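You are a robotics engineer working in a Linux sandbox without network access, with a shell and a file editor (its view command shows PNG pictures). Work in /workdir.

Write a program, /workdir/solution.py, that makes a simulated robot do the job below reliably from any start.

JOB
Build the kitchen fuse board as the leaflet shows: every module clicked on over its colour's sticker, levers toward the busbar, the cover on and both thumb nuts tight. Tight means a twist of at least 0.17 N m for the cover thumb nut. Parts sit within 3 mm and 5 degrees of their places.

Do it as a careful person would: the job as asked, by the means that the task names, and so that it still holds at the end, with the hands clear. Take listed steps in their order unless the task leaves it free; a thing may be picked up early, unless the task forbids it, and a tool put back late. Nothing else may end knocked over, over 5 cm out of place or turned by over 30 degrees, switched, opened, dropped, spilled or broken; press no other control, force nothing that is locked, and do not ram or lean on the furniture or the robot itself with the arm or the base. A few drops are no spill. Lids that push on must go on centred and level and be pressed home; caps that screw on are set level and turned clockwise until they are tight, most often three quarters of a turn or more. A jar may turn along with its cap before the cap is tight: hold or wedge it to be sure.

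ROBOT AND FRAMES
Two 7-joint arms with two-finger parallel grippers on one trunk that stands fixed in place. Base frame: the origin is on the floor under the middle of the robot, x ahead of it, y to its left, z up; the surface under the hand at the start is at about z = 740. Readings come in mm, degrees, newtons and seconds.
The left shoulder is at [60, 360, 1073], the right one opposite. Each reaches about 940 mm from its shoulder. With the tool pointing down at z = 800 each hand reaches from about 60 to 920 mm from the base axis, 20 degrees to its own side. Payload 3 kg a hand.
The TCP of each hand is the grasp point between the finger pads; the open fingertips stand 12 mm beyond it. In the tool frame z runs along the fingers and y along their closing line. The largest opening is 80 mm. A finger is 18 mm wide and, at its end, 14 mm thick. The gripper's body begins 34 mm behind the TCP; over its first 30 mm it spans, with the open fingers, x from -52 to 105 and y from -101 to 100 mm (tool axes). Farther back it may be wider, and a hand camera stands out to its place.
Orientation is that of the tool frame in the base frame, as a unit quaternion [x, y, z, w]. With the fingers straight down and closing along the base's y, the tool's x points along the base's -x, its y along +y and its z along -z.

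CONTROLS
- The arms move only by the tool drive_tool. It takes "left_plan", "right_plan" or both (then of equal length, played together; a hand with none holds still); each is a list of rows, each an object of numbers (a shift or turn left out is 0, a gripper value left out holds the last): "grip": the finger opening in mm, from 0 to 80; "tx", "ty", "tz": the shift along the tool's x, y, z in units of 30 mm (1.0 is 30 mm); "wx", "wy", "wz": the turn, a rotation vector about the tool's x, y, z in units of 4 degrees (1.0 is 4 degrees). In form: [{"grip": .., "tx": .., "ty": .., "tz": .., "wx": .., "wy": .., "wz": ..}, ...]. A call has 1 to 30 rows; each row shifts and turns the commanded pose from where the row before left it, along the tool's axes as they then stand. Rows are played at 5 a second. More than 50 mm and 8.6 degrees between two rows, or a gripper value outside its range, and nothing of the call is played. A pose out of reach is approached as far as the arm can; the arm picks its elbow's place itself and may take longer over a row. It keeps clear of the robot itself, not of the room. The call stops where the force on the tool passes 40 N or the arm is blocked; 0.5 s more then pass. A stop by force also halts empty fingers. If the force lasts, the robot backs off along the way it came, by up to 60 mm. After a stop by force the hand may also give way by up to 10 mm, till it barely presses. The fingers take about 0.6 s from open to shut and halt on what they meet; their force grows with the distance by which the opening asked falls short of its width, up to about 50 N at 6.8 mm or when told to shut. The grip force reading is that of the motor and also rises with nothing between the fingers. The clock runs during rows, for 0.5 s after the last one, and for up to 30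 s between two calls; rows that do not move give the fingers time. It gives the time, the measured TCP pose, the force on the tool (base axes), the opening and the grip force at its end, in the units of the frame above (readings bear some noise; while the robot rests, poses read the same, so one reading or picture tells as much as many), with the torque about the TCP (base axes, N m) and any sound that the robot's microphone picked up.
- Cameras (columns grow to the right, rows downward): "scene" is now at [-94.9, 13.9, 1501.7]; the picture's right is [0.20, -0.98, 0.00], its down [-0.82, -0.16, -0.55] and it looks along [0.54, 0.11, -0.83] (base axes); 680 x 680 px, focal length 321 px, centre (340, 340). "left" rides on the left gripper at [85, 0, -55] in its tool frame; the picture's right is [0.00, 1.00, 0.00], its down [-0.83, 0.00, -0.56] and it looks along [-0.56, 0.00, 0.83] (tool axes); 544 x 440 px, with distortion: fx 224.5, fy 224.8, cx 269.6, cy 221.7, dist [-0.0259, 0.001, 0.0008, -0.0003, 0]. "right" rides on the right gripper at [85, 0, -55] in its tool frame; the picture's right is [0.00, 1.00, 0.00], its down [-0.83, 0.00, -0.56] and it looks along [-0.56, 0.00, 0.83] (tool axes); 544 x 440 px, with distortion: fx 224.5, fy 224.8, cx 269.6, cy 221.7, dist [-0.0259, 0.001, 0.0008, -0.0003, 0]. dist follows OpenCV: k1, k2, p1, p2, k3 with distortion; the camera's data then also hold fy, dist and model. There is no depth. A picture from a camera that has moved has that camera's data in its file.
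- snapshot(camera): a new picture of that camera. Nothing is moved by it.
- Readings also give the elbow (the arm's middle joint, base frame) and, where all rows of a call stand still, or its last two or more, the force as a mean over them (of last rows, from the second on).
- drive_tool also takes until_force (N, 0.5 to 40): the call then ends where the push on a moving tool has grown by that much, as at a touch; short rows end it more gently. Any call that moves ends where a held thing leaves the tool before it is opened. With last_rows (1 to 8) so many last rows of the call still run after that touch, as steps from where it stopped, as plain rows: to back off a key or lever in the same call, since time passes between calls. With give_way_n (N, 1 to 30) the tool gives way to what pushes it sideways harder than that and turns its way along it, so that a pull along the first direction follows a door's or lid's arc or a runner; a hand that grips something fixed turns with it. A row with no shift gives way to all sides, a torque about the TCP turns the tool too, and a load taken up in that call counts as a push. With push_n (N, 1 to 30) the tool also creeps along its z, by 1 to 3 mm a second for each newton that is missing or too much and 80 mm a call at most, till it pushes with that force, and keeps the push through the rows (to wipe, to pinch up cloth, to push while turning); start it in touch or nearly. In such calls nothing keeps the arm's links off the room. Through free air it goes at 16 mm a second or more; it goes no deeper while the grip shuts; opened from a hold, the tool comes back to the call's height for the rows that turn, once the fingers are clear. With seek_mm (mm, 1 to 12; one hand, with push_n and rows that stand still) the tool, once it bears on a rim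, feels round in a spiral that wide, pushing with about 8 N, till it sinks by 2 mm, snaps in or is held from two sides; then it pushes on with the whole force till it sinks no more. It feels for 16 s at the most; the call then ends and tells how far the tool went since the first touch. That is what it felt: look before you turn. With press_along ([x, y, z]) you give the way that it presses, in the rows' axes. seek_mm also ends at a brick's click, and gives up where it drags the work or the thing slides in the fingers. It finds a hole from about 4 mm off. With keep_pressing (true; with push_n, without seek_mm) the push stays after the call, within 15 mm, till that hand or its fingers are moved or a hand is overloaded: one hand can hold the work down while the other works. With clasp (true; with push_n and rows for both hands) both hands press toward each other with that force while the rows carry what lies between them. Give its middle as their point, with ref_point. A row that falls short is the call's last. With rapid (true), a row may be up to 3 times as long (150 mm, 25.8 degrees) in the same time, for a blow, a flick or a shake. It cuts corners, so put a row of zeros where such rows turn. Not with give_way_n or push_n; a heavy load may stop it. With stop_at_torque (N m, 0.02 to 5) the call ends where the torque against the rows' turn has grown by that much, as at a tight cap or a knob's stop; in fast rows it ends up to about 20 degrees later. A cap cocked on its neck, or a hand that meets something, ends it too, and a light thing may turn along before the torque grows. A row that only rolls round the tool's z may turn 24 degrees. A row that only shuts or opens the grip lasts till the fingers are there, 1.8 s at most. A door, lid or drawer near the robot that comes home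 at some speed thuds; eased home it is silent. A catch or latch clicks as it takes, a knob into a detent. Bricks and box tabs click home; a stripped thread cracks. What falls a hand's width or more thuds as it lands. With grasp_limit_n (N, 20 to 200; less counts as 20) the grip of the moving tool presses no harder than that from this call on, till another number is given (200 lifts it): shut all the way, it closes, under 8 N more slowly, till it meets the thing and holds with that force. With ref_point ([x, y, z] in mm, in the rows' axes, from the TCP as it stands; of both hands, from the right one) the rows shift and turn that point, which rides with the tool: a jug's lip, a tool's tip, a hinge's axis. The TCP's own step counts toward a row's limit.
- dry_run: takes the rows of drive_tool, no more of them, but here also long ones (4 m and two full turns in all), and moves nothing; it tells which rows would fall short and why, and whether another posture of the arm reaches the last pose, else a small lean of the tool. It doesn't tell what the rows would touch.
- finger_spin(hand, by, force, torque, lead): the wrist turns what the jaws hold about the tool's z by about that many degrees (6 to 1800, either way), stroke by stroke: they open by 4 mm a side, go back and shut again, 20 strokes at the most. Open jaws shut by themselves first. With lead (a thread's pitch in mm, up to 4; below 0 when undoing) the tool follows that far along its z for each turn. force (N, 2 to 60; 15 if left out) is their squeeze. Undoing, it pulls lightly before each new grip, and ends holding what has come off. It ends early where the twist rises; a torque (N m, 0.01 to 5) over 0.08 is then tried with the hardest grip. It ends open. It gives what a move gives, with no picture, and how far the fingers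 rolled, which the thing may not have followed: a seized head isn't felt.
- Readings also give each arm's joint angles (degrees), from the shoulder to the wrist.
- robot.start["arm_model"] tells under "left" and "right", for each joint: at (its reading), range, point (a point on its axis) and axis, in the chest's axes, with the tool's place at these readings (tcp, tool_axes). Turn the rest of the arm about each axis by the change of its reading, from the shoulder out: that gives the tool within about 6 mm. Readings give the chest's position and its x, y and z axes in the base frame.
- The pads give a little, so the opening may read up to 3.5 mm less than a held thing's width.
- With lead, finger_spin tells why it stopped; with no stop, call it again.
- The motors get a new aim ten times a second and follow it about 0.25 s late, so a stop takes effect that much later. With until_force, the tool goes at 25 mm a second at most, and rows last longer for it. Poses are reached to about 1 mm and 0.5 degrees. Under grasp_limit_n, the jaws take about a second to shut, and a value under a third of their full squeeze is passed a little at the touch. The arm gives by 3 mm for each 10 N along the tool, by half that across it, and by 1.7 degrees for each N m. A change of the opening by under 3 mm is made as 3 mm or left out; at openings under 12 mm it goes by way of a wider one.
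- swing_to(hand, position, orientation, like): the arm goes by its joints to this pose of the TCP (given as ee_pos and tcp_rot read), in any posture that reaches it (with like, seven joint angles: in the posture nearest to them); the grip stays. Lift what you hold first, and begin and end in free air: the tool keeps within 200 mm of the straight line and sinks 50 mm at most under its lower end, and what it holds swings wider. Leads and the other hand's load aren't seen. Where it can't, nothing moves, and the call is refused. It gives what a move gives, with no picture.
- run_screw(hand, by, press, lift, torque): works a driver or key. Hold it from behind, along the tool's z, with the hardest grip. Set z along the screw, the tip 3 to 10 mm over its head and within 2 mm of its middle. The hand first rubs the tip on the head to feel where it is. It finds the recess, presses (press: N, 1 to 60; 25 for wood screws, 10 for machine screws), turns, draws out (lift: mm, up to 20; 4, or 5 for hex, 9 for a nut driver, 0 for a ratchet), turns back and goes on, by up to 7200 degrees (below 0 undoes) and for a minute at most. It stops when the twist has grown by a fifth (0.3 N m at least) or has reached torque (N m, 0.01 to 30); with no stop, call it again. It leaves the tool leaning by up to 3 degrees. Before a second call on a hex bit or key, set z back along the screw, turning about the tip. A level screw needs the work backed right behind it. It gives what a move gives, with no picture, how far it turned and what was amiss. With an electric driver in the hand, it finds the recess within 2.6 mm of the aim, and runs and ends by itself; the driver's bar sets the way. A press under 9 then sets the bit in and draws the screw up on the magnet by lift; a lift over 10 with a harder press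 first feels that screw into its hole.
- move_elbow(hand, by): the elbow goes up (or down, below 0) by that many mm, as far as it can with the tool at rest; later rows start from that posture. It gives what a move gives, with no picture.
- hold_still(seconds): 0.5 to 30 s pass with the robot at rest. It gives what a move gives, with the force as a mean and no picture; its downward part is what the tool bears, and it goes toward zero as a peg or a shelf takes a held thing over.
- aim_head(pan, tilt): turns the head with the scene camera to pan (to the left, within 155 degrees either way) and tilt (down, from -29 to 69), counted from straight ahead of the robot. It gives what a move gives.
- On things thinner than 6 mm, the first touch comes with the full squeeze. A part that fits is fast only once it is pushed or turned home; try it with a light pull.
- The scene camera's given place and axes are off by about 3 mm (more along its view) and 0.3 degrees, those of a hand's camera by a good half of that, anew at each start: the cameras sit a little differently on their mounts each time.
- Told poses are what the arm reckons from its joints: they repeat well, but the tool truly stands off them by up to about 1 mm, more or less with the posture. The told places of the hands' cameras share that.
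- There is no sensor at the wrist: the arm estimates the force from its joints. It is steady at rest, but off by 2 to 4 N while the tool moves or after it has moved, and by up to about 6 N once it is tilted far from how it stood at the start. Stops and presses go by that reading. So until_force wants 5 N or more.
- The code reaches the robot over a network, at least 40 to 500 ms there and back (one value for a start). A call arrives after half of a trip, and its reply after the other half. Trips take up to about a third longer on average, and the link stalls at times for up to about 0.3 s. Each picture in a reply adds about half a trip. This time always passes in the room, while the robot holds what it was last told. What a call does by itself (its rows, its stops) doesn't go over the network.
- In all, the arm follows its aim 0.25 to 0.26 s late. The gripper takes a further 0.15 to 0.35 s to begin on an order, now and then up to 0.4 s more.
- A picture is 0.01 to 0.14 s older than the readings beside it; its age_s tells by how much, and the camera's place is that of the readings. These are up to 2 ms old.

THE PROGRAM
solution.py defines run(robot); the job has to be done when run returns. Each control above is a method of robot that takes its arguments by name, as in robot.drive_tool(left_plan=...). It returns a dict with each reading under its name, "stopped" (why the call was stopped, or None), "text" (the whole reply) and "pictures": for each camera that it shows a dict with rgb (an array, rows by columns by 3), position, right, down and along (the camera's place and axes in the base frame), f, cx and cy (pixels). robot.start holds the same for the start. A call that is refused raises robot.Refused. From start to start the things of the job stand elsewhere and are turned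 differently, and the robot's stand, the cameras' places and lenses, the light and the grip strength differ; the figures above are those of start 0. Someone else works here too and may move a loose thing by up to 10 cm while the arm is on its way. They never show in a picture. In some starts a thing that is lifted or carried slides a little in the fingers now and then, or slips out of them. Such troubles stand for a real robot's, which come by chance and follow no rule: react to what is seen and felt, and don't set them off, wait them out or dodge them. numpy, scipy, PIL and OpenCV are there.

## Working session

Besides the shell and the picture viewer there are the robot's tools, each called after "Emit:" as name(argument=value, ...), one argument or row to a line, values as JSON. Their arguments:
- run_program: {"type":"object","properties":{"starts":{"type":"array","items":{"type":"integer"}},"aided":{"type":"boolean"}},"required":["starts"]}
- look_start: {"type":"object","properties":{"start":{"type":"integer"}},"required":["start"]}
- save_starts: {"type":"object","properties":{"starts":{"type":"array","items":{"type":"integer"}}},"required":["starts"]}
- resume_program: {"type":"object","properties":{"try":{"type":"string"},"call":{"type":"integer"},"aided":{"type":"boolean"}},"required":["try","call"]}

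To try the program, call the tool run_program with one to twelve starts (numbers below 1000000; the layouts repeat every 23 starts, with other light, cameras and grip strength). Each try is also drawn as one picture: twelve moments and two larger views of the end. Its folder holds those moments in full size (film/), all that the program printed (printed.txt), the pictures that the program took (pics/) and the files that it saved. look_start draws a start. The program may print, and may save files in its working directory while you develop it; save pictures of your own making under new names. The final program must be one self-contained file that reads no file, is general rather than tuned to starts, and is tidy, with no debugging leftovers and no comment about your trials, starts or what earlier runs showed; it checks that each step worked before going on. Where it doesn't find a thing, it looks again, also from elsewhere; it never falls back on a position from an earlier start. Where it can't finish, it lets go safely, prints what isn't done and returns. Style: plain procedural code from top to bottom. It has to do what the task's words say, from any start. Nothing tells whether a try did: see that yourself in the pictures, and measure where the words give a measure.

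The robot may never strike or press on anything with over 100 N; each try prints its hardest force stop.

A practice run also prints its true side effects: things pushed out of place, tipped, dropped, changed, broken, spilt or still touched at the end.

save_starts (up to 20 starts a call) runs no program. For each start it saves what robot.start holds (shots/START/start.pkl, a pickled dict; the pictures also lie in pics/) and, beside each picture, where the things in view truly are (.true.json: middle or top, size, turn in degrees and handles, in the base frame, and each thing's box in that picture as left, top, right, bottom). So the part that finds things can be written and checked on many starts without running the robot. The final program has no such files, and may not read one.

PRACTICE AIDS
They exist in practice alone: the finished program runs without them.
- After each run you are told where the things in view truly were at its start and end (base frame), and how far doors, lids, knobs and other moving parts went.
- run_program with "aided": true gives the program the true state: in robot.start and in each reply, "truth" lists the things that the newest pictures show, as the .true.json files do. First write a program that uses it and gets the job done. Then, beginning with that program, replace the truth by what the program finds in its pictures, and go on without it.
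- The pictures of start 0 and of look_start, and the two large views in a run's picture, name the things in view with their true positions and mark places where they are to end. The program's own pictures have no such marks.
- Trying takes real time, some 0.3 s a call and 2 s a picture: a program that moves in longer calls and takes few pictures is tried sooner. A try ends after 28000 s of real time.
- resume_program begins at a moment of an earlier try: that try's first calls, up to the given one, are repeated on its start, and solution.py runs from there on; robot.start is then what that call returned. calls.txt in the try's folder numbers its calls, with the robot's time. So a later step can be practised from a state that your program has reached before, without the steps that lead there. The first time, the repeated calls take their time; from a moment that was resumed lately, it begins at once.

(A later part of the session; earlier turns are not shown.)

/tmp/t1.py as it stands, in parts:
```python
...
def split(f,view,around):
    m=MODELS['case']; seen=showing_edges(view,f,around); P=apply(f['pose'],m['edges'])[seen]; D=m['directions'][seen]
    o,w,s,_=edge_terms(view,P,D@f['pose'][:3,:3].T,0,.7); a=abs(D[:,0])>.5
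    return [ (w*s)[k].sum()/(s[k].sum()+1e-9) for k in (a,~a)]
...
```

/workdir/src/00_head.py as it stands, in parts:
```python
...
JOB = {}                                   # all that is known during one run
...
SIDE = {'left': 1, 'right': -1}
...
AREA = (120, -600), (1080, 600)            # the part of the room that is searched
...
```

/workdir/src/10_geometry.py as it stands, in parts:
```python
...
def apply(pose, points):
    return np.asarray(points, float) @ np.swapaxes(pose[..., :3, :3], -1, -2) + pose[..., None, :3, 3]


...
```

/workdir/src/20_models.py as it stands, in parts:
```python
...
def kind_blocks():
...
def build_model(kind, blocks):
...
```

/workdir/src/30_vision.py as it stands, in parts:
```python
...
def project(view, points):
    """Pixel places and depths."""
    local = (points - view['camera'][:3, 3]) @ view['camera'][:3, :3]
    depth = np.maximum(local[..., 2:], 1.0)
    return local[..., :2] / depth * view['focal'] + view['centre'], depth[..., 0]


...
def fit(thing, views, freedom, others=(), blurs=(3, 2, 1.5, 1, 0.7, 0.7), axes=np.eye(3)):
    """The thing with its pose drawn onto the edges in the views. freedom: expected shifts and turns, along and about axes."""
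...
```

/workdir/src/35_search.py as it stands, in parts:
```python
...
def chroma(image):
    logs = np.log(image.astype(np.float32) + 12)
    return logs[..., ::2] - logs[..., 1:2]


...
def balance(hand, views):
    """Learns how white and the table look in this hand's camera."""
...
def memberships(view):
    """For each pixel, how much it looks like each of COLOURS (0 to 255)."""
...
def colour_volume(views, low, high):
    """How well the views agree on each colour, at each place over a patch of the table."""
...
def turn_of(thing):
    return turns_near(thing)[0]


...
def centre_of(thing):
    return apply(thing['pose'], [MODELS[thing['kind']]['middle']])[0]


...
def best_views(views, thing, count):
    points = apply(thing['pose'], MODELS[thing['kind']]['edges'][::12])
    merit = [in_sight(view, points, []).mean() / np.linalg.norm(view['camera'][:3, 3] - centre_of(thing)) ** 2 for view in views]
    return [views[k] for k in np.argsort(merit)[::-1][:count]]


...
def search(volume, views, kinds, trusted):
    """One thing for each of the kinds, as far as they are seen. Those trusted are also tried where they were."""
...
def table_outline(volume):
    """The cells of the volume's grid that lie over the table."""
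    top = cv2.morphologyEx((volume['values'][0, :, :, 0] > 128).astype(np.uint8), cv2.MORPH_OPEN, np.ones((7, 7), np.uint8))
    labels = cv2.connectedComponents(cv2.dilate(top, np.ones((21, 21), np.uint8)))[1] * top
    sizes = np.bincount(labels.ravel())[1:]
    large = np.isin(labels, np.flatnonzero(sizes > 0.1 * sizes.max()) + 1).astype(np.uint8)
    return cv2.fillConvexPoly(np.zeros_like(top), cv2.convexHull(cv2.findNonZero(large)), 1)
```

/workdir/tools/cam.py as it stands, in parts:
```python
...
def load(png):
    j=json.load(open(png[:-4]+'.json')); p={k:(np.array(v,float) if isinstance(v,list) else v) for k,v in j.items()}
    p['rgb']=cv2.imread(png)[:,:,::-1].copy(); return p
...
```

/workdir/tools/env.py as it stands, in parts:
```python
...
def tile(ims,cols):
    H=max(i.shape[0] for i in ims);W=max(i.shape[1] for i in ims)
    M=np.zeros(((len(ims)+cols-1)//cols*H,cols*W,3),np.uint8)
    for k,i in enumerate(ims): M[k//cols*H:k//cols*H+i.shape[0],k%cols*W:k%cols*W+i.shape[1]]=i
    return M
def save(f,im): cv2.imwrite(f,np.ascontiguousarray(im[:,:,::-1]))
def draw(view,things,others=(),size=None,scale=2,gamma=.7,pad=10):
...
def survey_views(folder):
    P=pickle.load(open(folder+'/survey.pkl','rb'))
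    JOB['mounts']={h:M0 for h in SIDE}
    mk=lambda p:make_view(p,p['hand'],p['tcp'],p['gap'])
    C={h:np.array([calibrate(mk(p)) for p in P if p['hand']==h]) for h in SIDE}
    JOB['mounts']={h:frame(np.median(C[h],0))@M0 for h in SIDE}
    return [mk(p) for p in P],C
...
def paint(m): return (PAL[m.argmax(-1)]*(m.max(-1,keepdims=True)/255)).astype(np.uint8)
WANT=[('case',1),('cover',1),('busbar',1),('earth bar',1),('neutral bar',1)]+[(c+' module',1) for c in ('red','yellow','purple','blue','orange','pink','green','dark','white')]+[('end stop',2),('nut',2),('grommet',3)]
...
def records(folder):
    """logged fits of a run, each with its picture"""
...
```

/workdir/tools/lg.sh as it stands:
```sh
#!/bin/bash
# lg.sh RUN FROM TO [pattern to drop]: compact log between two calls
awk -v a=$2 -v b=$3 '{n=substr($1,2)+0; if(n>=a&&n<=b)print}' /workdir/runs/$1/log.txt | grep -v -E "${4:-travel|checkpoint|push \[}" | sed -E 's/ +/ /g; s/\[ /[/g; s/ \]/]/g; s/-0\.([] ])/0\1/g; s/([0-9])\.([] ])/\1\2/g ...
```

View /workdir/view/f.png

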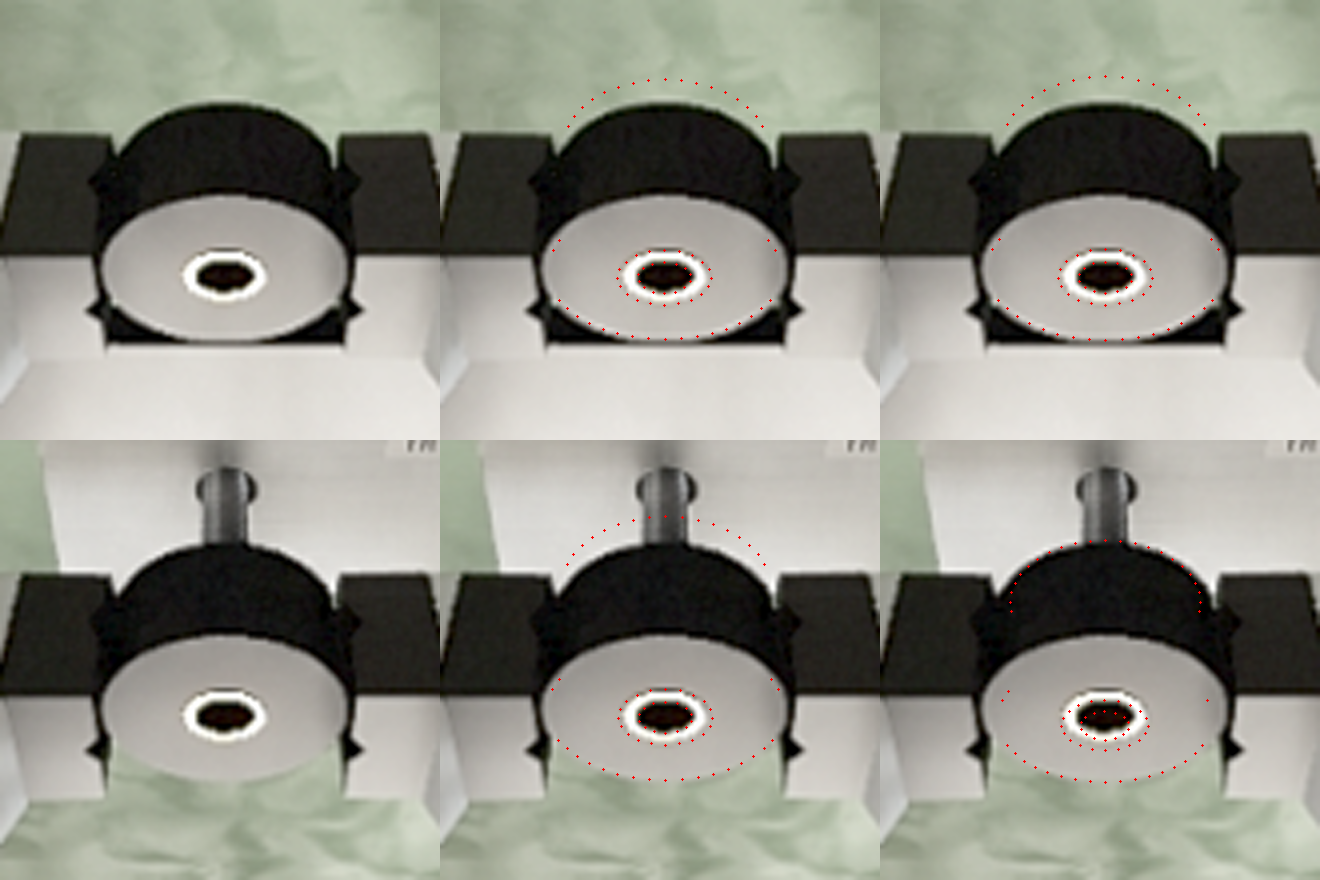

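```bash
cd /workdir; export OMP_NUM_THREADS=1; cat > /tmp/t5.py <<'E'
exec(open('/workdir/tools/env.py').read())
RS=[]
for f in sorted(glob.glob('runs/026_start*')):
    RS+=[dict(r,run=f) for r in records(f) if r['kind']=='nut' and r['tag'] in ('load','seen')][:8]
print(len(RS))
for z0 in (0,2,3,4,5):
  for r0,r1,r2 in ((12,4.8,2.7),(12.3,4.5,3),(12,4.5,3)):
    rings_of=lambda kind:[(0,0,16,r0),(0,0,z0,r0),(0,0,16.3,r1),(0,0,16.3,r2)]
    build_model('nut',kind_blocks()['nut']); out={'load':[],'seen':[]}; sh=[]
    for r in RS:
        v=r['view']; ax=v['tool'][:3,:3]
        f=fit({'kind':'nut','pose':r['start']},[v],np.array([1.5,.4,1.5,.3,.3,.3]) if r['tag']=='load' else np.array([2,2,.5,.1,.1,4]),[],axes=ax if r['tag']=='load' else np.eye(3))
        out[r['tag']].append(f['sharpness'])
    print(z0,r0,r1,r2,{k:round(np.mean(x),3) for k,x in out.items()})
E
python /tmp/t5.py; grep -h "fit load" runs/026*/log.txt | wc -l; grep "fit load" runs/026*/log.txt | sed -E 's/runs.026_start//; s/.log.txt//; s/ +/ /g; s/\[ /[/g; s/ [0-9]+s\]/]/' | python -c "
import sys,re
for l in sys.stdin:
    m=re.search(r'shift \[(.*?)\] turn \[(.*?)\]',l); s=[float(x) for x in m[1].split()]; t=[float(x) for x in m[2].split()]
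    if max(map(abs,s))>2.5 or max(map(abs,t))>3: print(l.strip()[:150])
"
```

```text
68
0 12 4.8 2.7 {'load': np.float64(0.426), 'seen': np.float64(0.458)}
0 12.3 4.5 3 {'load': np.float64(0.553), 'seen': np.float64(0.531)}
0 12 4.5 3 {'load': np.float64(0.506), 'seen': np.float64(0.492)}
2 12 4.8 2.7 {'load': np.float64(0.476), 'seen': np.float64(0.512)}
2 12.3 4.5 3 {'load': np.float64(0.594), 'seen': np.float64(0.556)}
2 12 4.5 3 {'load': np.float64(0.562), 'seen': np.float64(0.536)}
3 12 4.8 2.7 {'load': np.float64(0.538), 'seen': np.float64(0.537)}
3 12.3 4.5 3 {'load': np.float64(0.667), 'seen': np.float64(0.605)}
3 12 4.5 3 {'load': np.float64(0.635), 'seen': np.float64(0.576)}
4 12 4.8 2.7 {'load': np.float64(0.56), 'seen': np.float64(0.527)}
4 12.3 4.5 3 {'load': np.float64(0.707), 'seen': np.float64(0.636)}
4 12 4.5 3 {'load': np.float64(0.658), 'seen': np.float64(0.575)}
5 12 4.8 2.7 {'load': np.float64(0.55), 'seen': np.float64(0.507)}
5 12.3 4.5 3 {'load': np.float64(0.695), 'seen': np.float64(0.632)}
5 12 4.5 3 {'load': np.float64(0.639), 'seen': np.float64(0.555)}
577
47:[142] fit load grommet shift [-5.1 -0.4 3.1] turn [-0. -0. 0.] sharp 0.71 n 57 [0.53, 0.71, 0.7, 0.69]
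48:[202] fit load grommet shift [-2. -0. 3.4] turn [0.3 -0. -0. ] sharp 0.52 n 67 [0.44, 0.52, 0.49, 0.5]
48:[544] fit load red module shift [-0.1 0.1 4.6] turn [-0.2 0.2 -0.2] sharp 0.41 n 333 [0.22, 0.41, 0.39, 0.3]
48:[927] fit load white module shift [0.9 -0.1 5.1] turn [-0. -1.4 -0.1] sharp 0.60 n 158 [0.24, 0.6, 0.59, 0.32]
50:[306] fit load busbar shift [0.1 -0.2 1.7] turn [0.8 5.1 -0.8] sharp 0.39 n 203 [0.3, 0.38, 0.39, 0.36]
50:[698] fit load purple module shift [-2.8 -0.1 2.4] turn [-0.1 -2.3 -0. ] sharp 0.59 n 209 [0.38, 0.59, 0.59, 0.58]
50:[740] fit load blue module shift [0.8 -0. 7.2] turn [0.1 -0.1 0.1] sharp 0.60 n 259 [0.19, 0.6, 0.6, 0.58]
50:[1011] fit load white module shift [0.6 0. 2.8] turn [-0.2 3.8 0.1] sharp 0.77 n 63 [0.51, 0.77, 0.78, 0.7]
50:[1157] fit load cover shift [4.4 -0.4 7.7] turn [0.9 4.8 0.1] sharp 0.41 n 271 [0.36, 0.35, 0.41, 0.25]
53:[907] fit load white module shift [0.3 -0. 2.8] turn [-0. 3.7 0. ] sharp 0.81 n 62 [0.55, 0.82, 0.81, 0.8]
53:[1007] fit load end stop shift [-2.2 0. -2.9] turn [-0. 0. -0.] sharp 0.12 n 58 [0.08, 0.11, 0.11, 0.12]
54:[495] fit load yellow module shift [1.8 0. 2. ] turn [0. 4.8 0.2] sharp 0.55 n 239 [0.45, 0.55, 0.47, 0.45]
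54:[540] fit load yellow module shift [0.6 0. 6.4] turn [-0.1 -1.6 -0. ] sharp 0.56 n 327 [0.22, 0.56, 0.56, 0.48]
54:[579] fit load dark module shift [-1.7 -0. 4.8] turn [-0.1 -1.8 -0.1] sharp 0.64 n 224 [0.31, 0.64, 0.63, 0.63]
54:[1019] fit load cover shift [-1.9 -0.1 7.1] turn [0. -0.1 -0. ] sharp 0.54 n 194 [0.18, 0.52, 0.51, 0.54]
55:[148] fit load grommet shift [-2.9 -0.1 3. ] turn [-0.1 -0. 0. ] sharp 0.41 n 56 [0.32, 0.4, 0.41, 0.32]
55:[263] fit load neutral bar shift [0.7 0. 0.6] turn [-0.1 -5.7 0.1] sharp 0.55 n 175 [0.22, 0.55, 0.53, 0.53]
56:[970] fit load white module shift [-1.1 0.1 -0.2] turn [0. -3.2 -0. ] sharp 0.67 n 114 [0.4, 0.67, 0.66, 0.61]
57:[243] fit load nut shift [-8.7 -0. 5.1] turn [-0. -0. 0.] sharp 0.39 n 70 [0.33, 0.39, 0.34, 0.34]
58:[1051] fit load nut shift [-8.8 -0.1 4.7] turn [0. 0.1 -0. ] sharp 0.43 n 77 [0.36, 0.43, 0.4, 0.32]
```

```bash
cd /workdir; for p in 48:64 50:35 50:246 50:447 50:780 51:935 52:749 53:762 53:842 54:656 55:475 55:974 56:142 58:703; do s=${p%:*}; n=${p#*:}; echo "--- $p"; W=170 tools/lg.sh 026_start$s $((n-30)) $n 'travel|checkpoint|push \[|survey:' | tail -5; done
```

```text
--- 48:64
[55] === grommet [309.4 -78.2 751] left site 0 [0 0 21.5] y-82 p0 > y180 p0 slack 14 worth 20 SEAT
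[61] fit seen grommet shift [1.1 -0.8 -0.3] turn [0 0 -0.7] sharp 0.44 n 131 [0.4, 0.4, 0.4]
[63] fit seen grommet shift [-2.1 2.6 0] turn [0 0 1.6] sharp 0.08 n 133 [0.02, 0.02, 0.03]
--- 50:35
[26] === grommet [428.6 262.6 751] right site 0 [0 0 26.5] y141 p0 > y1 p0 slack 14 worth 19 SEAT
[32] fit seen grommet shift [0 0.5 -0.1] turn [0 0 1] sharp 0.46 n 134 [0.42, 0.42, 0.37]
[34] fit seen grommet shift [0 0 0] turn [0 0 0] sharp 0.00 n 133 [0.0, 0.0, 0.0]
--- 50:246
[232] fit seen busbar shift [0.5 0.2 -0.6] turn [0 0 0] sharp 0.67 n 316 [0.56, 0.56, 0.33]
[234] fit seen busbar shift [-0.4 -0.2 -0.4] turn [0 0 0] sharp 0.62 n 319 [0.54, 0.54, 0.54]
[242] gripped 14.9 of 15.9 off [-0.3 -0.2 -0.2]
[243] ! ['the held thing left the tool']
[244] put back 0.0
--- 50:447
[441] gripped 53.0 of 54.0 off [-0.2 0 0.4]
[443] ! swing_to ['it found no way there; nothing moved']
[443] swing refused [11.6 3.5 1.9 161.8 56.4 41.3 -158.6] [29.4 17.4 0 136.9 -25.3 77.8 -13] 62 False
[444] ! ['the held thing left the tool']
[445] put back 0.0
--- 50:780
[765] fit seen orange module shift [0.1 0.2 -0.6] turn [0 0.1 0.1] sharp 0.58 n 282 [0.43, 0.43, 0.44]
[767] fit seen orange module shift [-0.2 -0.3 -1.3] turn [0.1 0.1 -0.1] sharp 0.55 n 292 [0.45, 0.45, 0.42]
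[775] gripped 44.6 of 45.0 off [0.3 0.2 0.3]
[777] ! swing_to ['stopped (left hand): the held thing left the tool']
[778] put back 0.0
--- 51:935
[921] fit case case shift [0.1 0.4 -0.1] turn [-0.1 -0.1 0] sharp 0.49 n 1112 
[922] ! ['LIMIT at 40 N ']
[923] put back 47.1
[927] fit load end stop shift [0.1 0 -0.2] turn [0 -0.1 0] sharp 0.40 n 122 [0.4, 0.41, 0.41, 0.39]
[931] set down at -0.3 over table 14.4 45.4
--- 52:749
[737] fit seen pink module shift [0 0.1 0.2] turn [0 0 0.2] sharp 0.66 n 284 [0.59, 0.59, 0.59]
[739] fit seen pink module shift [0.4 0.3 -0.1] turn [0 0 0.1] sharp 0.65 n 292 [0.59, 0.59, 0.58]
[745] gripped 44.5 of 45.0 off [-0.2 -0.4 -0.3]
[746] ! ['the held thing left the tool']
[747] put back 0.0
--- 53:762
[753] fit after green module shift [0 0 0.2] turn [0.3 -0.2 0] sharp 0.62 n 276 [0.62]
[753] seated [-0.2 0.1 0.2] [0.1 0.3 0]
[753] === white module [837 68.8 749] left site 2 [-10 3 36] y-167 p25 > y-30 p25 slack 14 worth 22 to [371 141.4]
[759] fit seen white module shift [-0.2 -0.5 -0.4] turn [0 0 0.1] sharp 0.70 n 160 [0.67, 0.67, 0.67]
[761] fit seen white module shift [-2.4 -2.1 -0.1] turn [0 0 -2.8] sharp 0.10 n 170 [0.02, 0.03, 0.02]
--- 53:842
[824] fit load white module shift [-0.9 0 0.6] turn [-0.3 -0.1 0.1] sharp 0.77 n 71 [0.77, 0.77, 0.74, 0.51]
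[828] set down at -0.4 over table 3.5 21.9
[830] === white module [382.3 167.9 748.5] left site 0 [-10 0 63] y-90 p-30 > y-90 p60 slack 14 worth 23 to [382.5 167.5]
[835] fit seen white module shift [0.5 -0.5 -0.2] turn [0 0 0.2] sharp 0.65 n 179 [0.54, 0.54, 0.54]
[837] fit seen white module shift [-0.3 -0.2 0.1] turn [0.1 -0.1 0] sharp 0.60 n 168 [0.47, 0.47, 0.47]
--- 54:656
[644] fit seen blue module shift [-0.9 -0.3 -1] turn [0 0.1 0.3] sharp 0.67 n 281 [0.53, 0.53, 0.52]
[646] fit seen blue module shift [-0.5 0.4 -0.1] turn [0 0 -0.2] sharp 0.61 n 292 [0.48, 0.48, 0.49]
[652] gripped 44.4 of 45.0 off [0.1 0.3 0]
[653] ! ['the held thing left the tool']
[654] put back 0.0
--- 55:475
[458] fit case case shift [-0.1 0.4 -1.5] turn [0.1 0.1 0] sharp 0.51 n 763 
[462] ! ['LIMIT at 47 N ']
[463] put back 45.1
[467] fit load yellow module shift [-1.4 -0.3 -0.3] turn [1.1 -0.2 -0.4] sharp 0.29 n 302 [0.23, 0.29, 0.28, 0.27]
[471] set down at -1.1 over table 48.0 91.6
--- 55:974
[959] fit case case shift [-0.3 0.1 -1.5] turn [0.1 0 0] sharp 0.49 n 1043 
[961] ! ['LIMIT at 55 N ']
[962] put back 47.4
[966] fit load end stop shift [0 0 0.1] turn [0 0 0] sharp 0.50 n 124 [0.5, 0.51, 0.5, 0.49]
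[970] set down at -1.6 over table 13.8 44.5
--- 56:142
[129] === grommet [240.5 -283.1 751.1] left site 0 [0 0 21.5] y-34 p15 > y179 p15 slack 14 worth 19 SEAT
[133] ! swing_to ['it found no way there; nothing moved']
[133] swing refused [-16.1 -34.7 -0.7 113.2 -0.4 101.6 -16.8] [72.1 42.6 0 86.6 10.3 63 32.2] 91 False
[139] fit seen grommet shift [-0.9 -0.5 0.1] turn [0 0 1.4] sharp 0.50 n 121 [0.47, 0.49, 0.35]
[141] fit seen grommet shift [2 1.8 0] turn [0 0 3.8] sharp 0.04 n 136 [0.01, 0.01, 0.01]
--- 58:703
[685] fit load white module shift [0 0 0.4] turn [0 0 -0.1] sharp 0.58 n 186 [0.58, 0.58, 0.38, 0.44]
[689] set down at 0.5 over table 7.8 53.8
[691] === white module [313.4 0.8 748.5] left site 0 [-10 0 63] y-120 p-30 > y-120 p60 slack 14 worth 25 to [500 245]
[697] fit seen white module shift [0.1 -1.9 0] turn [0 0 0.2] sharp 0.72 n 179 [0.62, 0.62, 0.62]
[699] fit seen white module shift [-0.4 0.1 0.2] turn [0.1 0 0.2] sharp 0.70 n 169 [0.52, 0.52, 0.52]
```

```bash
cd /workdir; T(){ echo "--- $1"; W=200 tools/lg.sh 026_start$1 $2 $3 'checkpoint|push \[|survey:|fit seen'; awk -v a=$4 -v b=$3 '$1>=a && $1<=b' runs/026_start$1/trace.txt | sed -E 's/ +/ /g; s/\[ /[/g; s/drive //' | cut -c1-130; }; T 51 908 923 919; T 55 445 463 456; T 55 945 962 957; grep -n LIMIT <(tools/lg.sh 026_start54 0 2000); T 53 837 842 838; T 58 699 703 700
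```

```text
--- 51
[912] gripped 47.1 of 48.0 off [0.3 -0.4 -0.2]
[912] travel left [409.4 127.6 861.3] [178 27] lifts 30 30 
[913] travel left [409.4 127.6 861.3] [178 27] lifts 0 30 
[916] fit load end stop shift [-0.8 0 0.5] turn [0 -0.3 0] sharp 0.47 n 124 [0.47, 0.52, 0.5, 0.52]
[916] fit case case shift [0.5 0.4 0.1] turn [-0.1 -0.2 0] sharp 0.49 n 1584 
[919] blocked
[921] fit case case shift [0.1 0.4 -0.1] turn [-0.1 -0.1 0] sharp 0.49 n 1112 
[922] ! ['LIMIT at 40 N ']
[923] put back 47.1
[923] travel left [856.7 71.3 799.8] [155 27] lifts 90 0 
919 l [112.2 -0.7 60. ] [178.1 27.7] F [0.5 0.3 0.9] T [-17. 18. 8.] op 47.1 STOP 
920 l [112.2 -0.8 65.3] [178.1 27.7] F [0.7 0. -0.2] T [-18. 20. 1.] op 47.1 
922 l [111.9 -0.1 59.3] [178.3 27.5] F [1.6 -0.3 -0.8] T [-10. -5. 7.] op 47.1 STOP 
923 l [111.8 -0.2 59.5] [178.3 27.5] F [1.7 -0.1 -0.9] T [-11. -7. 7.] op 47.1 
--- 55
[448] gripped 44.8 of 45.0 off [0 0 0.5]
[448] travel left [623.5 30.7 895] [177 0] lifts 90 30 
[449] travel left [623.5 30.7 895] [177 0] lifts 0 30 
[452] fit load yellow module shift [-0.4 -0.1 0] turn [0.3 -0.1 -0.1] sharp 0.46 n 308 [0.46, 0.46, 0.3, 0.41]
[452] fit case case shift [0.1 -0.1 -1.3] turn [0 -0.1 0] sharp 0.55 n 922 
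[456] blocked
[458] fit load yellow module shift [0.1 0 -0.1] turn [0.1 0 0] sharp 0.46 n 256 [0.46, 0.46, 0.39, 0.39]
[458] fit case case shift [-0.1 0.4 -1.5] turn [0.1 0.1 0] sharp 0.51 n 763 
[462] ! ['LIMIT at 47 N ']
[463] put back 45.1
[463] travel left [239.3 -145.2 832.7] [180 0] lifts 90 60 
456 l [-42.1 -0. 89.8] [177.1 0.2] F [-1.8 0. -1.6] T [-1. -26. 12.] op 44.8 STOP 
457 l [-42. -0.4 94.6] [177.1 0.2] F [-1. -0.9 -5.2] T [1. -19. 3.] op 44.8 
459 l [-43.7 1.8 88.6] [177.4 0.1] F [3.6 1. 15. ] T [-57. -37. 38.] op 44.8 
460 l [-43.9 4.1 85.8] [177. 0.5] F [2.7 6.5 27.7] T [-79. -26. 30.] op 45.1 
461 l [-44. 3.9 85.5] [176.9 0.6] F [1.4 12.3 37. ] T [-94. -42. 27.] op 45.1 
462 l [-45.2 2.4 82.2] [176.9 0.4] F [0.2 1.4 -2.6] T [-23. 1. 15.] op 45.1 STOP 
463 l [-45.2 3.8 84.4] [176.9 0.5] F [-1. 1.7 -4.1] T [-23. -19. 4.] op 45.1 
--- 55
[949] gripped 47.4 of 48.0 off [0 0.5 -0.1]
[949] travel left [467.9 38.1 861.1] [177 27] lifts 30 30 
[950] travel left [467.9 38.1 861.1] [177 27] lifts 0 30 
[953] fit load end stop shift [-1.1 0 1.1] turn [0 -0.2 0] sharp 0.55 n 126 [0.55, 0.58, 0.6, 0.4]
[953] fit case case shift [0.6 0.9 -0.8] turn [0 -0.1 0.1] sharp 0.55 n 1556 
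[957] blocked
[959] fit case case shift [-0.3 0.1 -1.5] turn [0.1 0 0] sharp 0.49 n 1043 
[961] ! ['LIMIT at 55 N ']
[962] put back 47.4
[962] travel left [828.6 8.8 800.4] [-169 27] lifts 90 0 
957 l [112.3 0.4 59.6] [177.3 27.5] F [-0. -1.3 0.6] T [2. 3. 8.] op 47.4 STOP 
958 l [112.5 -0.2 64.4] [177.3 27.5] F [-1.2 -0.6 -3.4] T [-7. 12. -6.] op 47.4 
960 l [111.8 0.6 58.6] [177.1 28.3] F [2. -5.2 29.9] T [-16. 33. 33.] op 47.4 
961 l [111.3 1. 59.4] [177.2 28.3] F [0.4 -1.2 0.7] T [1. 7. -6.] op 47.4 STOP 
962 l [111.3 1. 59.4] [177.2 28.3] F [0.6 -1.9 1.8] T [3. 9. -3.] op 47.4 
343:[1172] ! ['LIMIT at 40 N ']
346:[1182] ! ['LIMIT at 40 N ']
--- 53
[842] travel left [380 460 1330] [0 0] lifts 0 0 
838 l [-42.4 -226.2 40.1] [-89.4 -29.9] F [2. -0.2 0. ] T [7. 53. 9.] op 59.0 
839 l [-42.4 -226. 26.9] [-89.4 -29.9] F [1.7 1. 0.5] T [2. 50. -1.] op 59.0 
840 l [-42.4 -226.3 23.1] [-90. -30.] F [1.9 -0.5 4.8] T [22. 40. -4.] op 59.0 
841 l [-42.2 -225.8 22.4] [-89.6 -29.9] F [0.8 1.3 1.4] T [-11. 31. 0.] op 59.0 STOP 
842 l [-42.4 -225.9 82.4] [-89.6 -29.8] F [-0.1 1.1 0.1] T [1. 16. -12.] op 59.0 
--- 58
700 l [239.5 9.2 40.4] [-119.9 -30.1] F [0.7 2. 2.2] T [-23. 22. -16.] op 58.6 
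701 l [240.4 9.4 27.8] [-119.6 -29.7] F [0.2 1.3 1.4] T [-16. 15. -9.] op 58.6 
702 l [240. 10.5 23.8] [-119.6 -29.9] F [-0.5 1.3 1.9] T [-11. 16. -15.] op 58.6 STOP 
703 l [240.6 9.7 83.5] [-119.6 -29.8] F [-1. 1.6 -0.8] T [-6. 5. -22.] op 58.6 
```

```bash
cd /workdir; awk '$1>=1158 && $1<=1186' runs/026_start54/trace.txt | sed -E 's/ +/ /g; s/\[ /[/g; s/drive //' | cut -c1-130; export OMP_NUM_THREADS=1; python - <<'E'
import pickle,glob,numpy as np
for s in (47,49,51,55,56):
    out=[];last=None
    for f in sorted(glob.glob('runs/026_start%d/state*.pkl'%s)):
        d=pickle.load(open(f,'rb')); p=d['case']['pose']; c=np.r_[p[:2,3],np.degrees(np.arctan2(p[1,0],p[0,0]))%360]
        if last is None or abs(c-last).max()>2.5: out.append('%s(%s) %s'%(f[-8:-4],d['to do'][0][0] if d['to do'] else '',c.round().astype(int))); last=c
    print(s,'; '.join(out))
E
grep -h "survey:" runs/026_start48/log.txt | head -4 | grep -o "^.[0-9]*\|earth bar[^;]*"; grep -h "lowered\|sought" runs/026*/log.txt | grep -E "op 2[345]\." | sed -E 's/.*## //; s/turn.*//; s/ +/ /g' | tr '\n' ';'
```

```text
1158 l [105.4 -56.9 114.5] [-177.2 -0.5] F [-1.9 -1.5 -2. ] T [36. -3. -7.] op 25.2 
1159 l [105.3 -56.4 100.3] [-177.2 -0.5] F [-0.6 -1.4 1.3] T [21. 2. -5.] op 25.2 
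1160 l [104.3 -56.3 93.9] [-177.2 -0.1] F [-1.5 -1.4 -1.2] T [24. -8. -8.] op 25.2 
1161 l [104.6 -56.2 90. ] [-177.2 -0.2] F [-2.4 -1.2 -0.9] T [24. -5. -17.] op 25.2 
1162 l [105.1 -56.4 90. ] [-177.4 -0.6] F [-1.8 -0.9 -1. ] T [21. 1. -16.] op 25.2 
1164 l [104.8 -56.6 89.1] [-177.4 -0. ] F [-1.2 -1.3 -1.8] T [24. 12. -4.] op 25.2 
1165 l [104.3 -56.3 79.4] [-177.4 -0.3] F [-1.6 -0.3 0.8] T [29. 8. 3.] op 25.2 STOP 
1166 l [105.5 -56.2 79.2] [-177.4 -0.3] F [-0.1 0. 0.2] T [26. 13. 1.] op 32.2 
1167 l [105.3 -56.6 79.6] [41.9 0.4] F [-0.3 0. -0.3] T [11. 15. 8.] op 32.2 
1168 l [104.4 -56.1 73.8] [40.7 0.1] F [-0.3 0.3 -0.1] T [11. 14. 2.] op 32.2 
1169 l [104.5 -56.3 73.9] [40.7 0.1] F [-0.2 -1.2 0. ] T [9. 2. 0.] op 25.9 
1170 l [104.4 -56.4 73.2] [160.7 0.1] F [0.3 -4. 6.9] T [23. -2. 2.] op 25.9 
1171 l [104.4 -56.4 73.2] [160.7 0.1] F [-1.7 -1.4 -1. ] T [27. 2. 1.] op 31.8 
1172 l [104.6 -55.6 70.9] [-177.6 -0.1] F [-0.2 0.6 -1.2] T [11. 9. -2.] op 31.8 STOP 
1173 l [105.8 -56.1 73.3] [68. -0.2] F [-0.5 0.1 -0.1] T [15. 11. -9.] op 31.8 
1174 l [105.1 -55.9 73.6] [68.1 -0.2] F [-2.3 1.3 -1.2] T [24. 17. -2.] op 24.8 
1175 l [105.1 -55.9 73.6] [68.1 -0.1] F [-2.3 1.2 -1.1] T [24. 16. -2.] op 24.8 
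1176 l [104.8 -56.7 73.5] [68. -0.1] F [0.9 -0.7 -1.7] T [18. 26. -2.] op 31.8 
1177 l [105.9 -55.8 74.2] [41.2 -0. ] F [-1.9 2.1 -1.6] T [-5. 2. -2.] op 31.8 
1178 l [103.3 -56.8 72.9] [41.3 0. ] F [-1.8 0.8 -0.5] T [5. -1. -3.] op 31.8 
1179 l [104.1 -57.7 72.6] [41.3 -0.4] F [0.7 0.9 -0.2] T [-6. -6. 1.] op 25.5 
1180 l [105.4 -57.2 72. ] [161.5 -0. ] F [7.5 -6.3 7. ] T [58. 23. -8.] op 25.5 
1181 l [105.3 -57.2 72. ] [161.4 0.1] F [-1.4 -1. -0.4] T [19. 13. -7.] op 31.5 
1182 l [103.9 -57.3 70.7] [-30.5 0.1] F [-1.1 -1.1 -2. ] T [30. 20. -14.] op 31.5 STOP 
1183 l [104.1 -55.7 75. ] [41.3 0.1] F [-1.7 0.1 -1. ] T [11. 8. -6.] op 31.5 
1184 l [104.7 -57.3 73.8] [41.3 0.1] F [1. -3.9 -0.6] T [1. 3. -6.] op 24.5 
1185 l [104.4 -57.6 72.8] [161.2 0.1] F [1.9 -5.6 3.3] T [12. 10. -9.] op 24.5 
1186 l [104.3 -57.6 72.8] [161.4 0. ] F [-0.8 0. -2. ] T [20. -1. -15.] op 32.5 
47 0026(grommet) [522  88 173]
49 0026(grommet) [568 -12 182]; 1213() [568  -7 183]
51 0026(grommet) [524 126 178]; 1155(nut) [523 123 178]
55 0026(grommet) [583  33 178]; 1194(nut) [579  29 176]; 1284() [575  29 177]
56 0026(grommet) [579 -48 179]; 1235(nut) [577 -48 178]; 1383(nut) [554 -62 172]
[26
[55
[106
earth bar [393 -34] up 0.08
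[135
earth bar [393 -34] up 0.09
lowered off [-1. -0. 14.5] ;sought off [-1.3 0. 7.8] ;lowered off [-1.3 -0.2 7.7] ;lowered off [-0.6 0.5 8.5] ;lowered off [ 0.7 -0.3 15.2] ;sought off [-1.1 0.2 7. ] ;lowered off [-0.9 0.1 7.7] ;lowered off [-0. -0. 6.8] ;lowered off [-0.8 -0.3 7. ] ;lowered off [-1.1 -0.1 7.5] ;lowered off [-0.7 0. 8.5] ;lowered off [ 0.8 0.2 15.1] ;sought off [-1.8 0.9 7.2] ;lowered off [ 0.2 0.3 14.9] ;sought off [-0.8 1.1 7.5] ;lowered off [-0.3 0.3 6.9] ;lowered off [-0.1 0.3 16.6] ;sought off [ 3.3 1.2 16.4] ;lowered off [ 0.5 -0.3 16.6] ;sought off [ 0.6 -3. 15.7] ;lowered off [ 0.1 0.6 16.1] ;sought off [ 3.2 2.3 16.3] ;lowered off [ 0.1 -0.3 16.8] ;sought off [ 3. 1. 16.2] ;lowered off [-0. 0.4 16.4] ;sought off [ 0.4 -2.6 16.4] ;lowered off [-0.5 0.3 16.7] ;sought off [ 3.1 1.4 16.7] ;lowered off [-0.1 0.1 16.8] ;sought off [ 2.6 1.5 16.4] ;lowered off [ 0.2 -0.1 16.5] ;sought off [ 3.5 1.3 16.3] ;lowered off [ 0.2 0.1 16.6] ;sought off [ 3.4 1.4 16.2] ;lowered off [-0.1 0.4 16.5] ;sought off [-0.2 -2.7 16.3] ;lowered off [-0.1 0.4 16.2] ;sought off [ 2.5 1.6 16.3] ;lowered off [ 0.2 0.3 17. ] ;sought off [ 3. 2.1 16.8] ;lowered off [-0.4 0.3 16.9] ;sought off [-0.9 -3.8 16.7] ;lowered off [-0.5 0.9 17.4] ;sought off [ 2.7 2.6 17.1] ;lowered off [-0.1 0.5 17.5] ;sought off [ 0.9 -2.1 17.5] ;lowered off [ 0.1 -0.2 13.1] ;sought off [-0.9 -0.5 6.7] ;lowered off [-0.3 0. 13.5] ;sought off [-0.2 0.8 7. ] ;lowered off [0.1 0. 6.9] ;lowered off [ 0.1 -0.6 10.9] ;sought off [-7.5 6.6 -2.9] ;lowered off [ 0.3 -0.3 12.3] ;sought off [ 1.7 -0.9 6.5] ;
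```

```bash
cd /workdir; export OMP_NUM_THREADS=1; cat > /tmp/t2.py <<'E'
exec(open('/workdir/tools/env.py').read())
ims=[]; kind='earth bar'
V,C=survey_views('runs/026_start48')
for h in SIDE: balance(h,V)
print(JOB['tints'])
vol=colour_volume(V,*AREA); JOB['debug']=[]; JOB['over table']=table_outline(vol); JOB['things']=[]
found=search(vol,V,[k for k,n in WANT for _ in range(n)],[])
print([(t['kind'],round(t['merit'],2)) for t in found])
D=sorted([u for u in JOB['debug'] if u['kind']==kind],key=lambda u:-u['merit'])
for u in D[:16]: print('  ',centre_of(u).round(),turn_of(u),'m %.2f c %.2f s %.2f merit %.2f n %d'%(u['match'],u['colour'],u['sharpness'],u['merit'],u['samples']))
th=[t for t in pickle.load(open('runs/026_start48/state0135.pkl','rb'))['things'] if t['kind']==kind][0] if os.path.exists('runs/026_start48/state0135.pkl') else [t for t in pickle.load(open('runs/026_start48/survey0135.pkl','rb'))['things'] if t['kind']==kind][0]
print({k:th[k] for k in ('match','colour','sharpness','merit')})
B=best_views(V,th,5)
for v in B: ims.append(draw(v,[th],size=220,pad=22))
for v in B: ims.append(draw(dict(v,image=paint(memberships(v)).astype(np.uint8)),[th],size=220,pad=22,gamma=1))
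for v in B:
    p=project(v,apply(th['pose'],[[5.5,0,22],[5.5,15,22],[0,0,31],[7,0,10],[-7,0,10]]))[0].round().astype(int); c=v['image'][p[:,1],p[:,0]]
    print(v['hand'],c.tolist(),(chroma(c)-JOB['tints'][v['hand']][0]).round(2).tolist())
save('view/f.png',tile(ims,5))
E
python /tmp/t2.py
```

```text
{'left': (array([ 0.01, -0.02], dtype=float32), array([-0.12, -0.2 ], dtype=float32)), 'right': (array([ 0.02, -0.01], dtype=float32), array([-0.12, -0.2 ], dtype=float32))}
[('cover', np.float64(0.42)), ('case', np.float64(0.28)), ('red module', np.float64(0.32)), ('yellow module', np.float64(0.31)), ('blue module', np.float64(0.28)), ('pink module', np.float64(0.26)), ('orange module', np.float64(0.25)), ('green module', np.float64(0.22)), ('busbar', np.float64(0.22)), ('purple module', np.float64(0.21)), ('neutral bar', np.float64(0.17)), ('white module', np.float64(0.46)), ('dark module', np.float64(0.28)), ('end stop', np.float64(0.23)), ('end stop', np.float64(0.22)), ('grommet', np.float64(0.36)), ('grommet', np.float64(0.3)), ('grommet', np.float64(0.29)), ('nut', np.float64(0.18)), ('nut', np.float64(0.13))]
   [392. -30. 757.] (0, 0, 0) m 0.30 c 0.32 s 0.25 merit 0.04 n 1312
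   [391. -31. 746.] (0, 90, 0) m 0.37 c 0.16 s 0.19 merit 0.02 n 938
   [392. -28. 747.] (0, 90, 0) m 0.36 c 0.12 s 0.25 merit 0.02 n 1000
   [388. -31. 747.] (0, 90, 0) m 0.34 c 0.12 s 0.16 merit 0.01 n 995
   [369. -33. 756.] (0, 0, 0) m 0.30 c 0.10 s 0.14 merit 0.01 n 1322
   [371. -36. 756.] (0, 0, 0) m 0.29 c 0.07 s 0.14 merit 0.01 n 1380
{'match': 0.31208962202072144, 'colour': np.float64(0.41801295432057006), 'sharpness': np.float64(0.318004763087298), 'merit': np.float64(0.08540058973969544)}
right [[173, 173, 141], [160, 161, 127], [253, 243, 209], [232, 224, 191], [31, 47, 27]] [[-0.019999999552965164, -0.18000000715255737], [-0.029999999329447746, -0.20999999344348907], [0.009999999776482582, -0.12999999523162842], [0.009999999776482582, -0.14000000059604645], [-0.3400000035762787, -0.4000000059604645]]
right [[134, 125, 92], [149, 137, 105], [155, 134, 106], [189, 176, 155], [31, 50, 27]] [[0.03999999910593033, -0.25999999046325684], [0.05000000074505806, -0.23000000417232513], [0.10999999940395355, -0.20000000298023224], [0.03999999910593033, -0.10999999940395355], [-0.38999998569488525, -0.44999998807907104]]
left [[29, 34, 8], [21, 29, 3], [125, 108, 84], [5, 19, 6], [136, 122, 106]] [[-0.11999999731779099, -0.8199999928474426], [-0.23000000417232513, -0.9900000095367432], [0.11999999731779099, -0.20999999344348907], [-0.6100000143051147, -0.5299999713897705], [0.09000000357627869, -0.10999999940395355]]
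left [[34, 46, 14], [30, 53, 18], [85, 71, 53], [8, 36, 8], [87, 75, 56]] [[-0.23999999463558197, -0.7900000214576721], [-0.44999998807907104, -0.7599999904632568], [0.15000000596046448, -0.23000000417232513], [-0.8799999952316284, -0.8600000143051147], [0.11999999731779099, -0.23000000417232513]]
right [[166, 146, 112], [161, 141, 100], [180, 162, 137], [23, 24, 0], [5, 32, 6]] [[0.09000000357627869, -0.23000000417232513], [0.10000000149011612, -0.30000001192092896], [0.07000000029802322, -0.14000000059604645], [-0.05000000074505806, -1.090000033378601], [-0.9800000190734863, -0.8799999952316284]]
```

View /workdir/view/f.png

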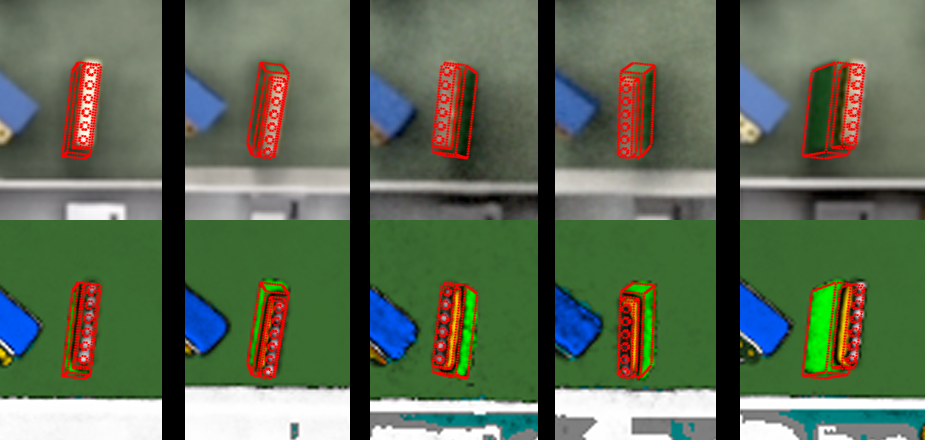

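```bash
cd /workdir; for f in runs/017*/trace.txt runs/026*/trace.txt; do d=$(dirname $f); for n in $(grep "held thing left" $d/log.txt | sed -E 's/\[([0-9]+).*/\1/'); do echo "$d $n: $(awk -v n=$n '$1>=n-3 && $1<=n' $f | sed -E 's/ +/ /g; s/\[ /[/g; s/ F .*op/ op/' | cut -c1-70 | tr '\n' '|')"; done; done 2>/dev/null; sed -n 1,3p runs/026_start52/calls.txt; grep -E "^ *(104[5-9]|74[4-7])\b" runs/026_start52/calls.txt | cut -c1-120
```

```text
runs/017_start41 803: 800 drive r [-153.8 78.3 64.1] [180. -0.3] op 59.5 |801 drive r [-153.6 78.2 64. ] [180. 0.1] op 59.5 |802 drive r [-153.6 78.2 64.1] [180. 0.1] op 44.7 |803 drive r [-153.8 79. 153.6] [-180. 0.] op 15.5 STOP |
runs/026_start48 1071: 1068 drive l [-70.9 -264. 36.3] [-0.1 -0.1] op 70.5 |1069 drive l [-70.7 -263.8 36.1] [-0.1 -0.1] op 56.5 |1070 drive l [-70.6 -264.2 156. ] [-0.1 0. ] op 56.5 |1071 swing l [-53.2 -77.4 155.5] [-104.4 -0.3] op 5.8 STOP |
runs/026_start50 243: 240 drive r [330.1 -28.7 27.4] [96.4 6.8] op 25.0 |241 drive r [330.8 -29. 28.3] [97. 7.3] op 25.0 |242 drive r [330.7 -28.9 28.2] [97. 7.3] op 14.9 |243 drive r [331.7 -28.9 89. ] [97. 7.1] op 0.0 STOP |
runs/026_start50 444: 441 drive l [225.3 -218.1 16.5] [-120.3 -35.1] op 53.0 |442 drive l [226.2 -217.9 76.2] [-120.3 -35.1] op 53.0 |443 swing l [226.2 -217.9 76.2] [-120.3 -35.1] op 53.0 STOP |444 drive l [236.1 -198.8 79.2] [-115.9 -31.6] op 15.5 STOP |
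runs/026_start50 777: 774 drive l [-108.4 -160.6 63.4] [160.2 -0.1] op 59.2 |775 drive l [-108.3 -160.4 62.9] [160.2 -0.2] op 44.6 |776 drive l [-108.1 -160.6 93. ] [160.2 -0.3] op 44.6 |777 swing l [-53.1 -77. 167.1] [169.4 0.7] op 0.0 STOP |
runs/026_start50 1178: 1175 drive l [-66.4 -162.6 35.7] [-30. 0.] op 56.5 |1176 drive l [-65.7 -162.6 95.3] [-30. 0.2] op 56.5 |1177 swing l [0.4 51.5 211. ] [0.9 -0.3] op 56.5 |1178 drive l [0.9 51.4 150.9] [1.4 0.3] op 29.8 STOP |
runs/026_start52 746: 743 drive r [-189.7 196.8 64.6] [29.7 -0.3] op 58.5 |744 drive r [-189.8 197.2 64.5] [30.3 0.4] op 58.5 |745 drive r [-189.8 197.5 64.7] [30.1 0.3] op 44.5 |746 drive r [-189. 197.6 154.1] [30.1 0.5] op 34.6 STOP |
runs/026_start52 1048: 1045 drive r [89.9 -260.5 37.6] [-0. -0.2] op 71.0 |1046 drive r [89.7 -260.4 38. ] [-0. -0.2] op 56.4 |1047 drive r [89.3 -260.6 127.4] [0. -0.2] op 56.4 |1048 swing r [-0.9 48.8 184.2] [-179. 0.3] op 3.4 STOP ['heard: thud']|
runs/026_start54 653: 650 drive r [193.4 41.1 64.3] [148.9 0.3] op 58.4 |651 drive r [193.4 41. 64.4] [149.3 -0.3] op 58.4 |652 drive r [193.2 41.1 64.4] [149.3 -0.2] op 44.4 |653 drive r [192.8 40.7 124.1] [149.4 -0.3] op 34.6 STOP |
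runs/026_start58 1087: 1084 drive r [90.5 -48.5 71. ] [-148.3 -0.3] op 31.9 |1085 drive r [87.8 -49.5 79.3] [-148.8 -0.3] op 31.9 |1086 drive r [90.8 -52.6 79.2] [-148.6 -0. ] op 5.2 |1087 drive r [87.9 -45.5 78.6] [94.2 -0. ] op 0.0 STOP |
1 1.3 s drive_tool
2 2.4 s drive_tool
3 4.8 s drive_tool
744 1132.5 s drive_tool
745 1133.9 s drive_tool
746 1134.9 s drive_tool
747 1136.4 s drive_tool
1045 1603.0 s drive_tool
1046 1604.5 s drive_tool
1047 1610.5 s swing_to
1048 1611.5 s drive_tool
1049 1613.1 s drive_tool
```

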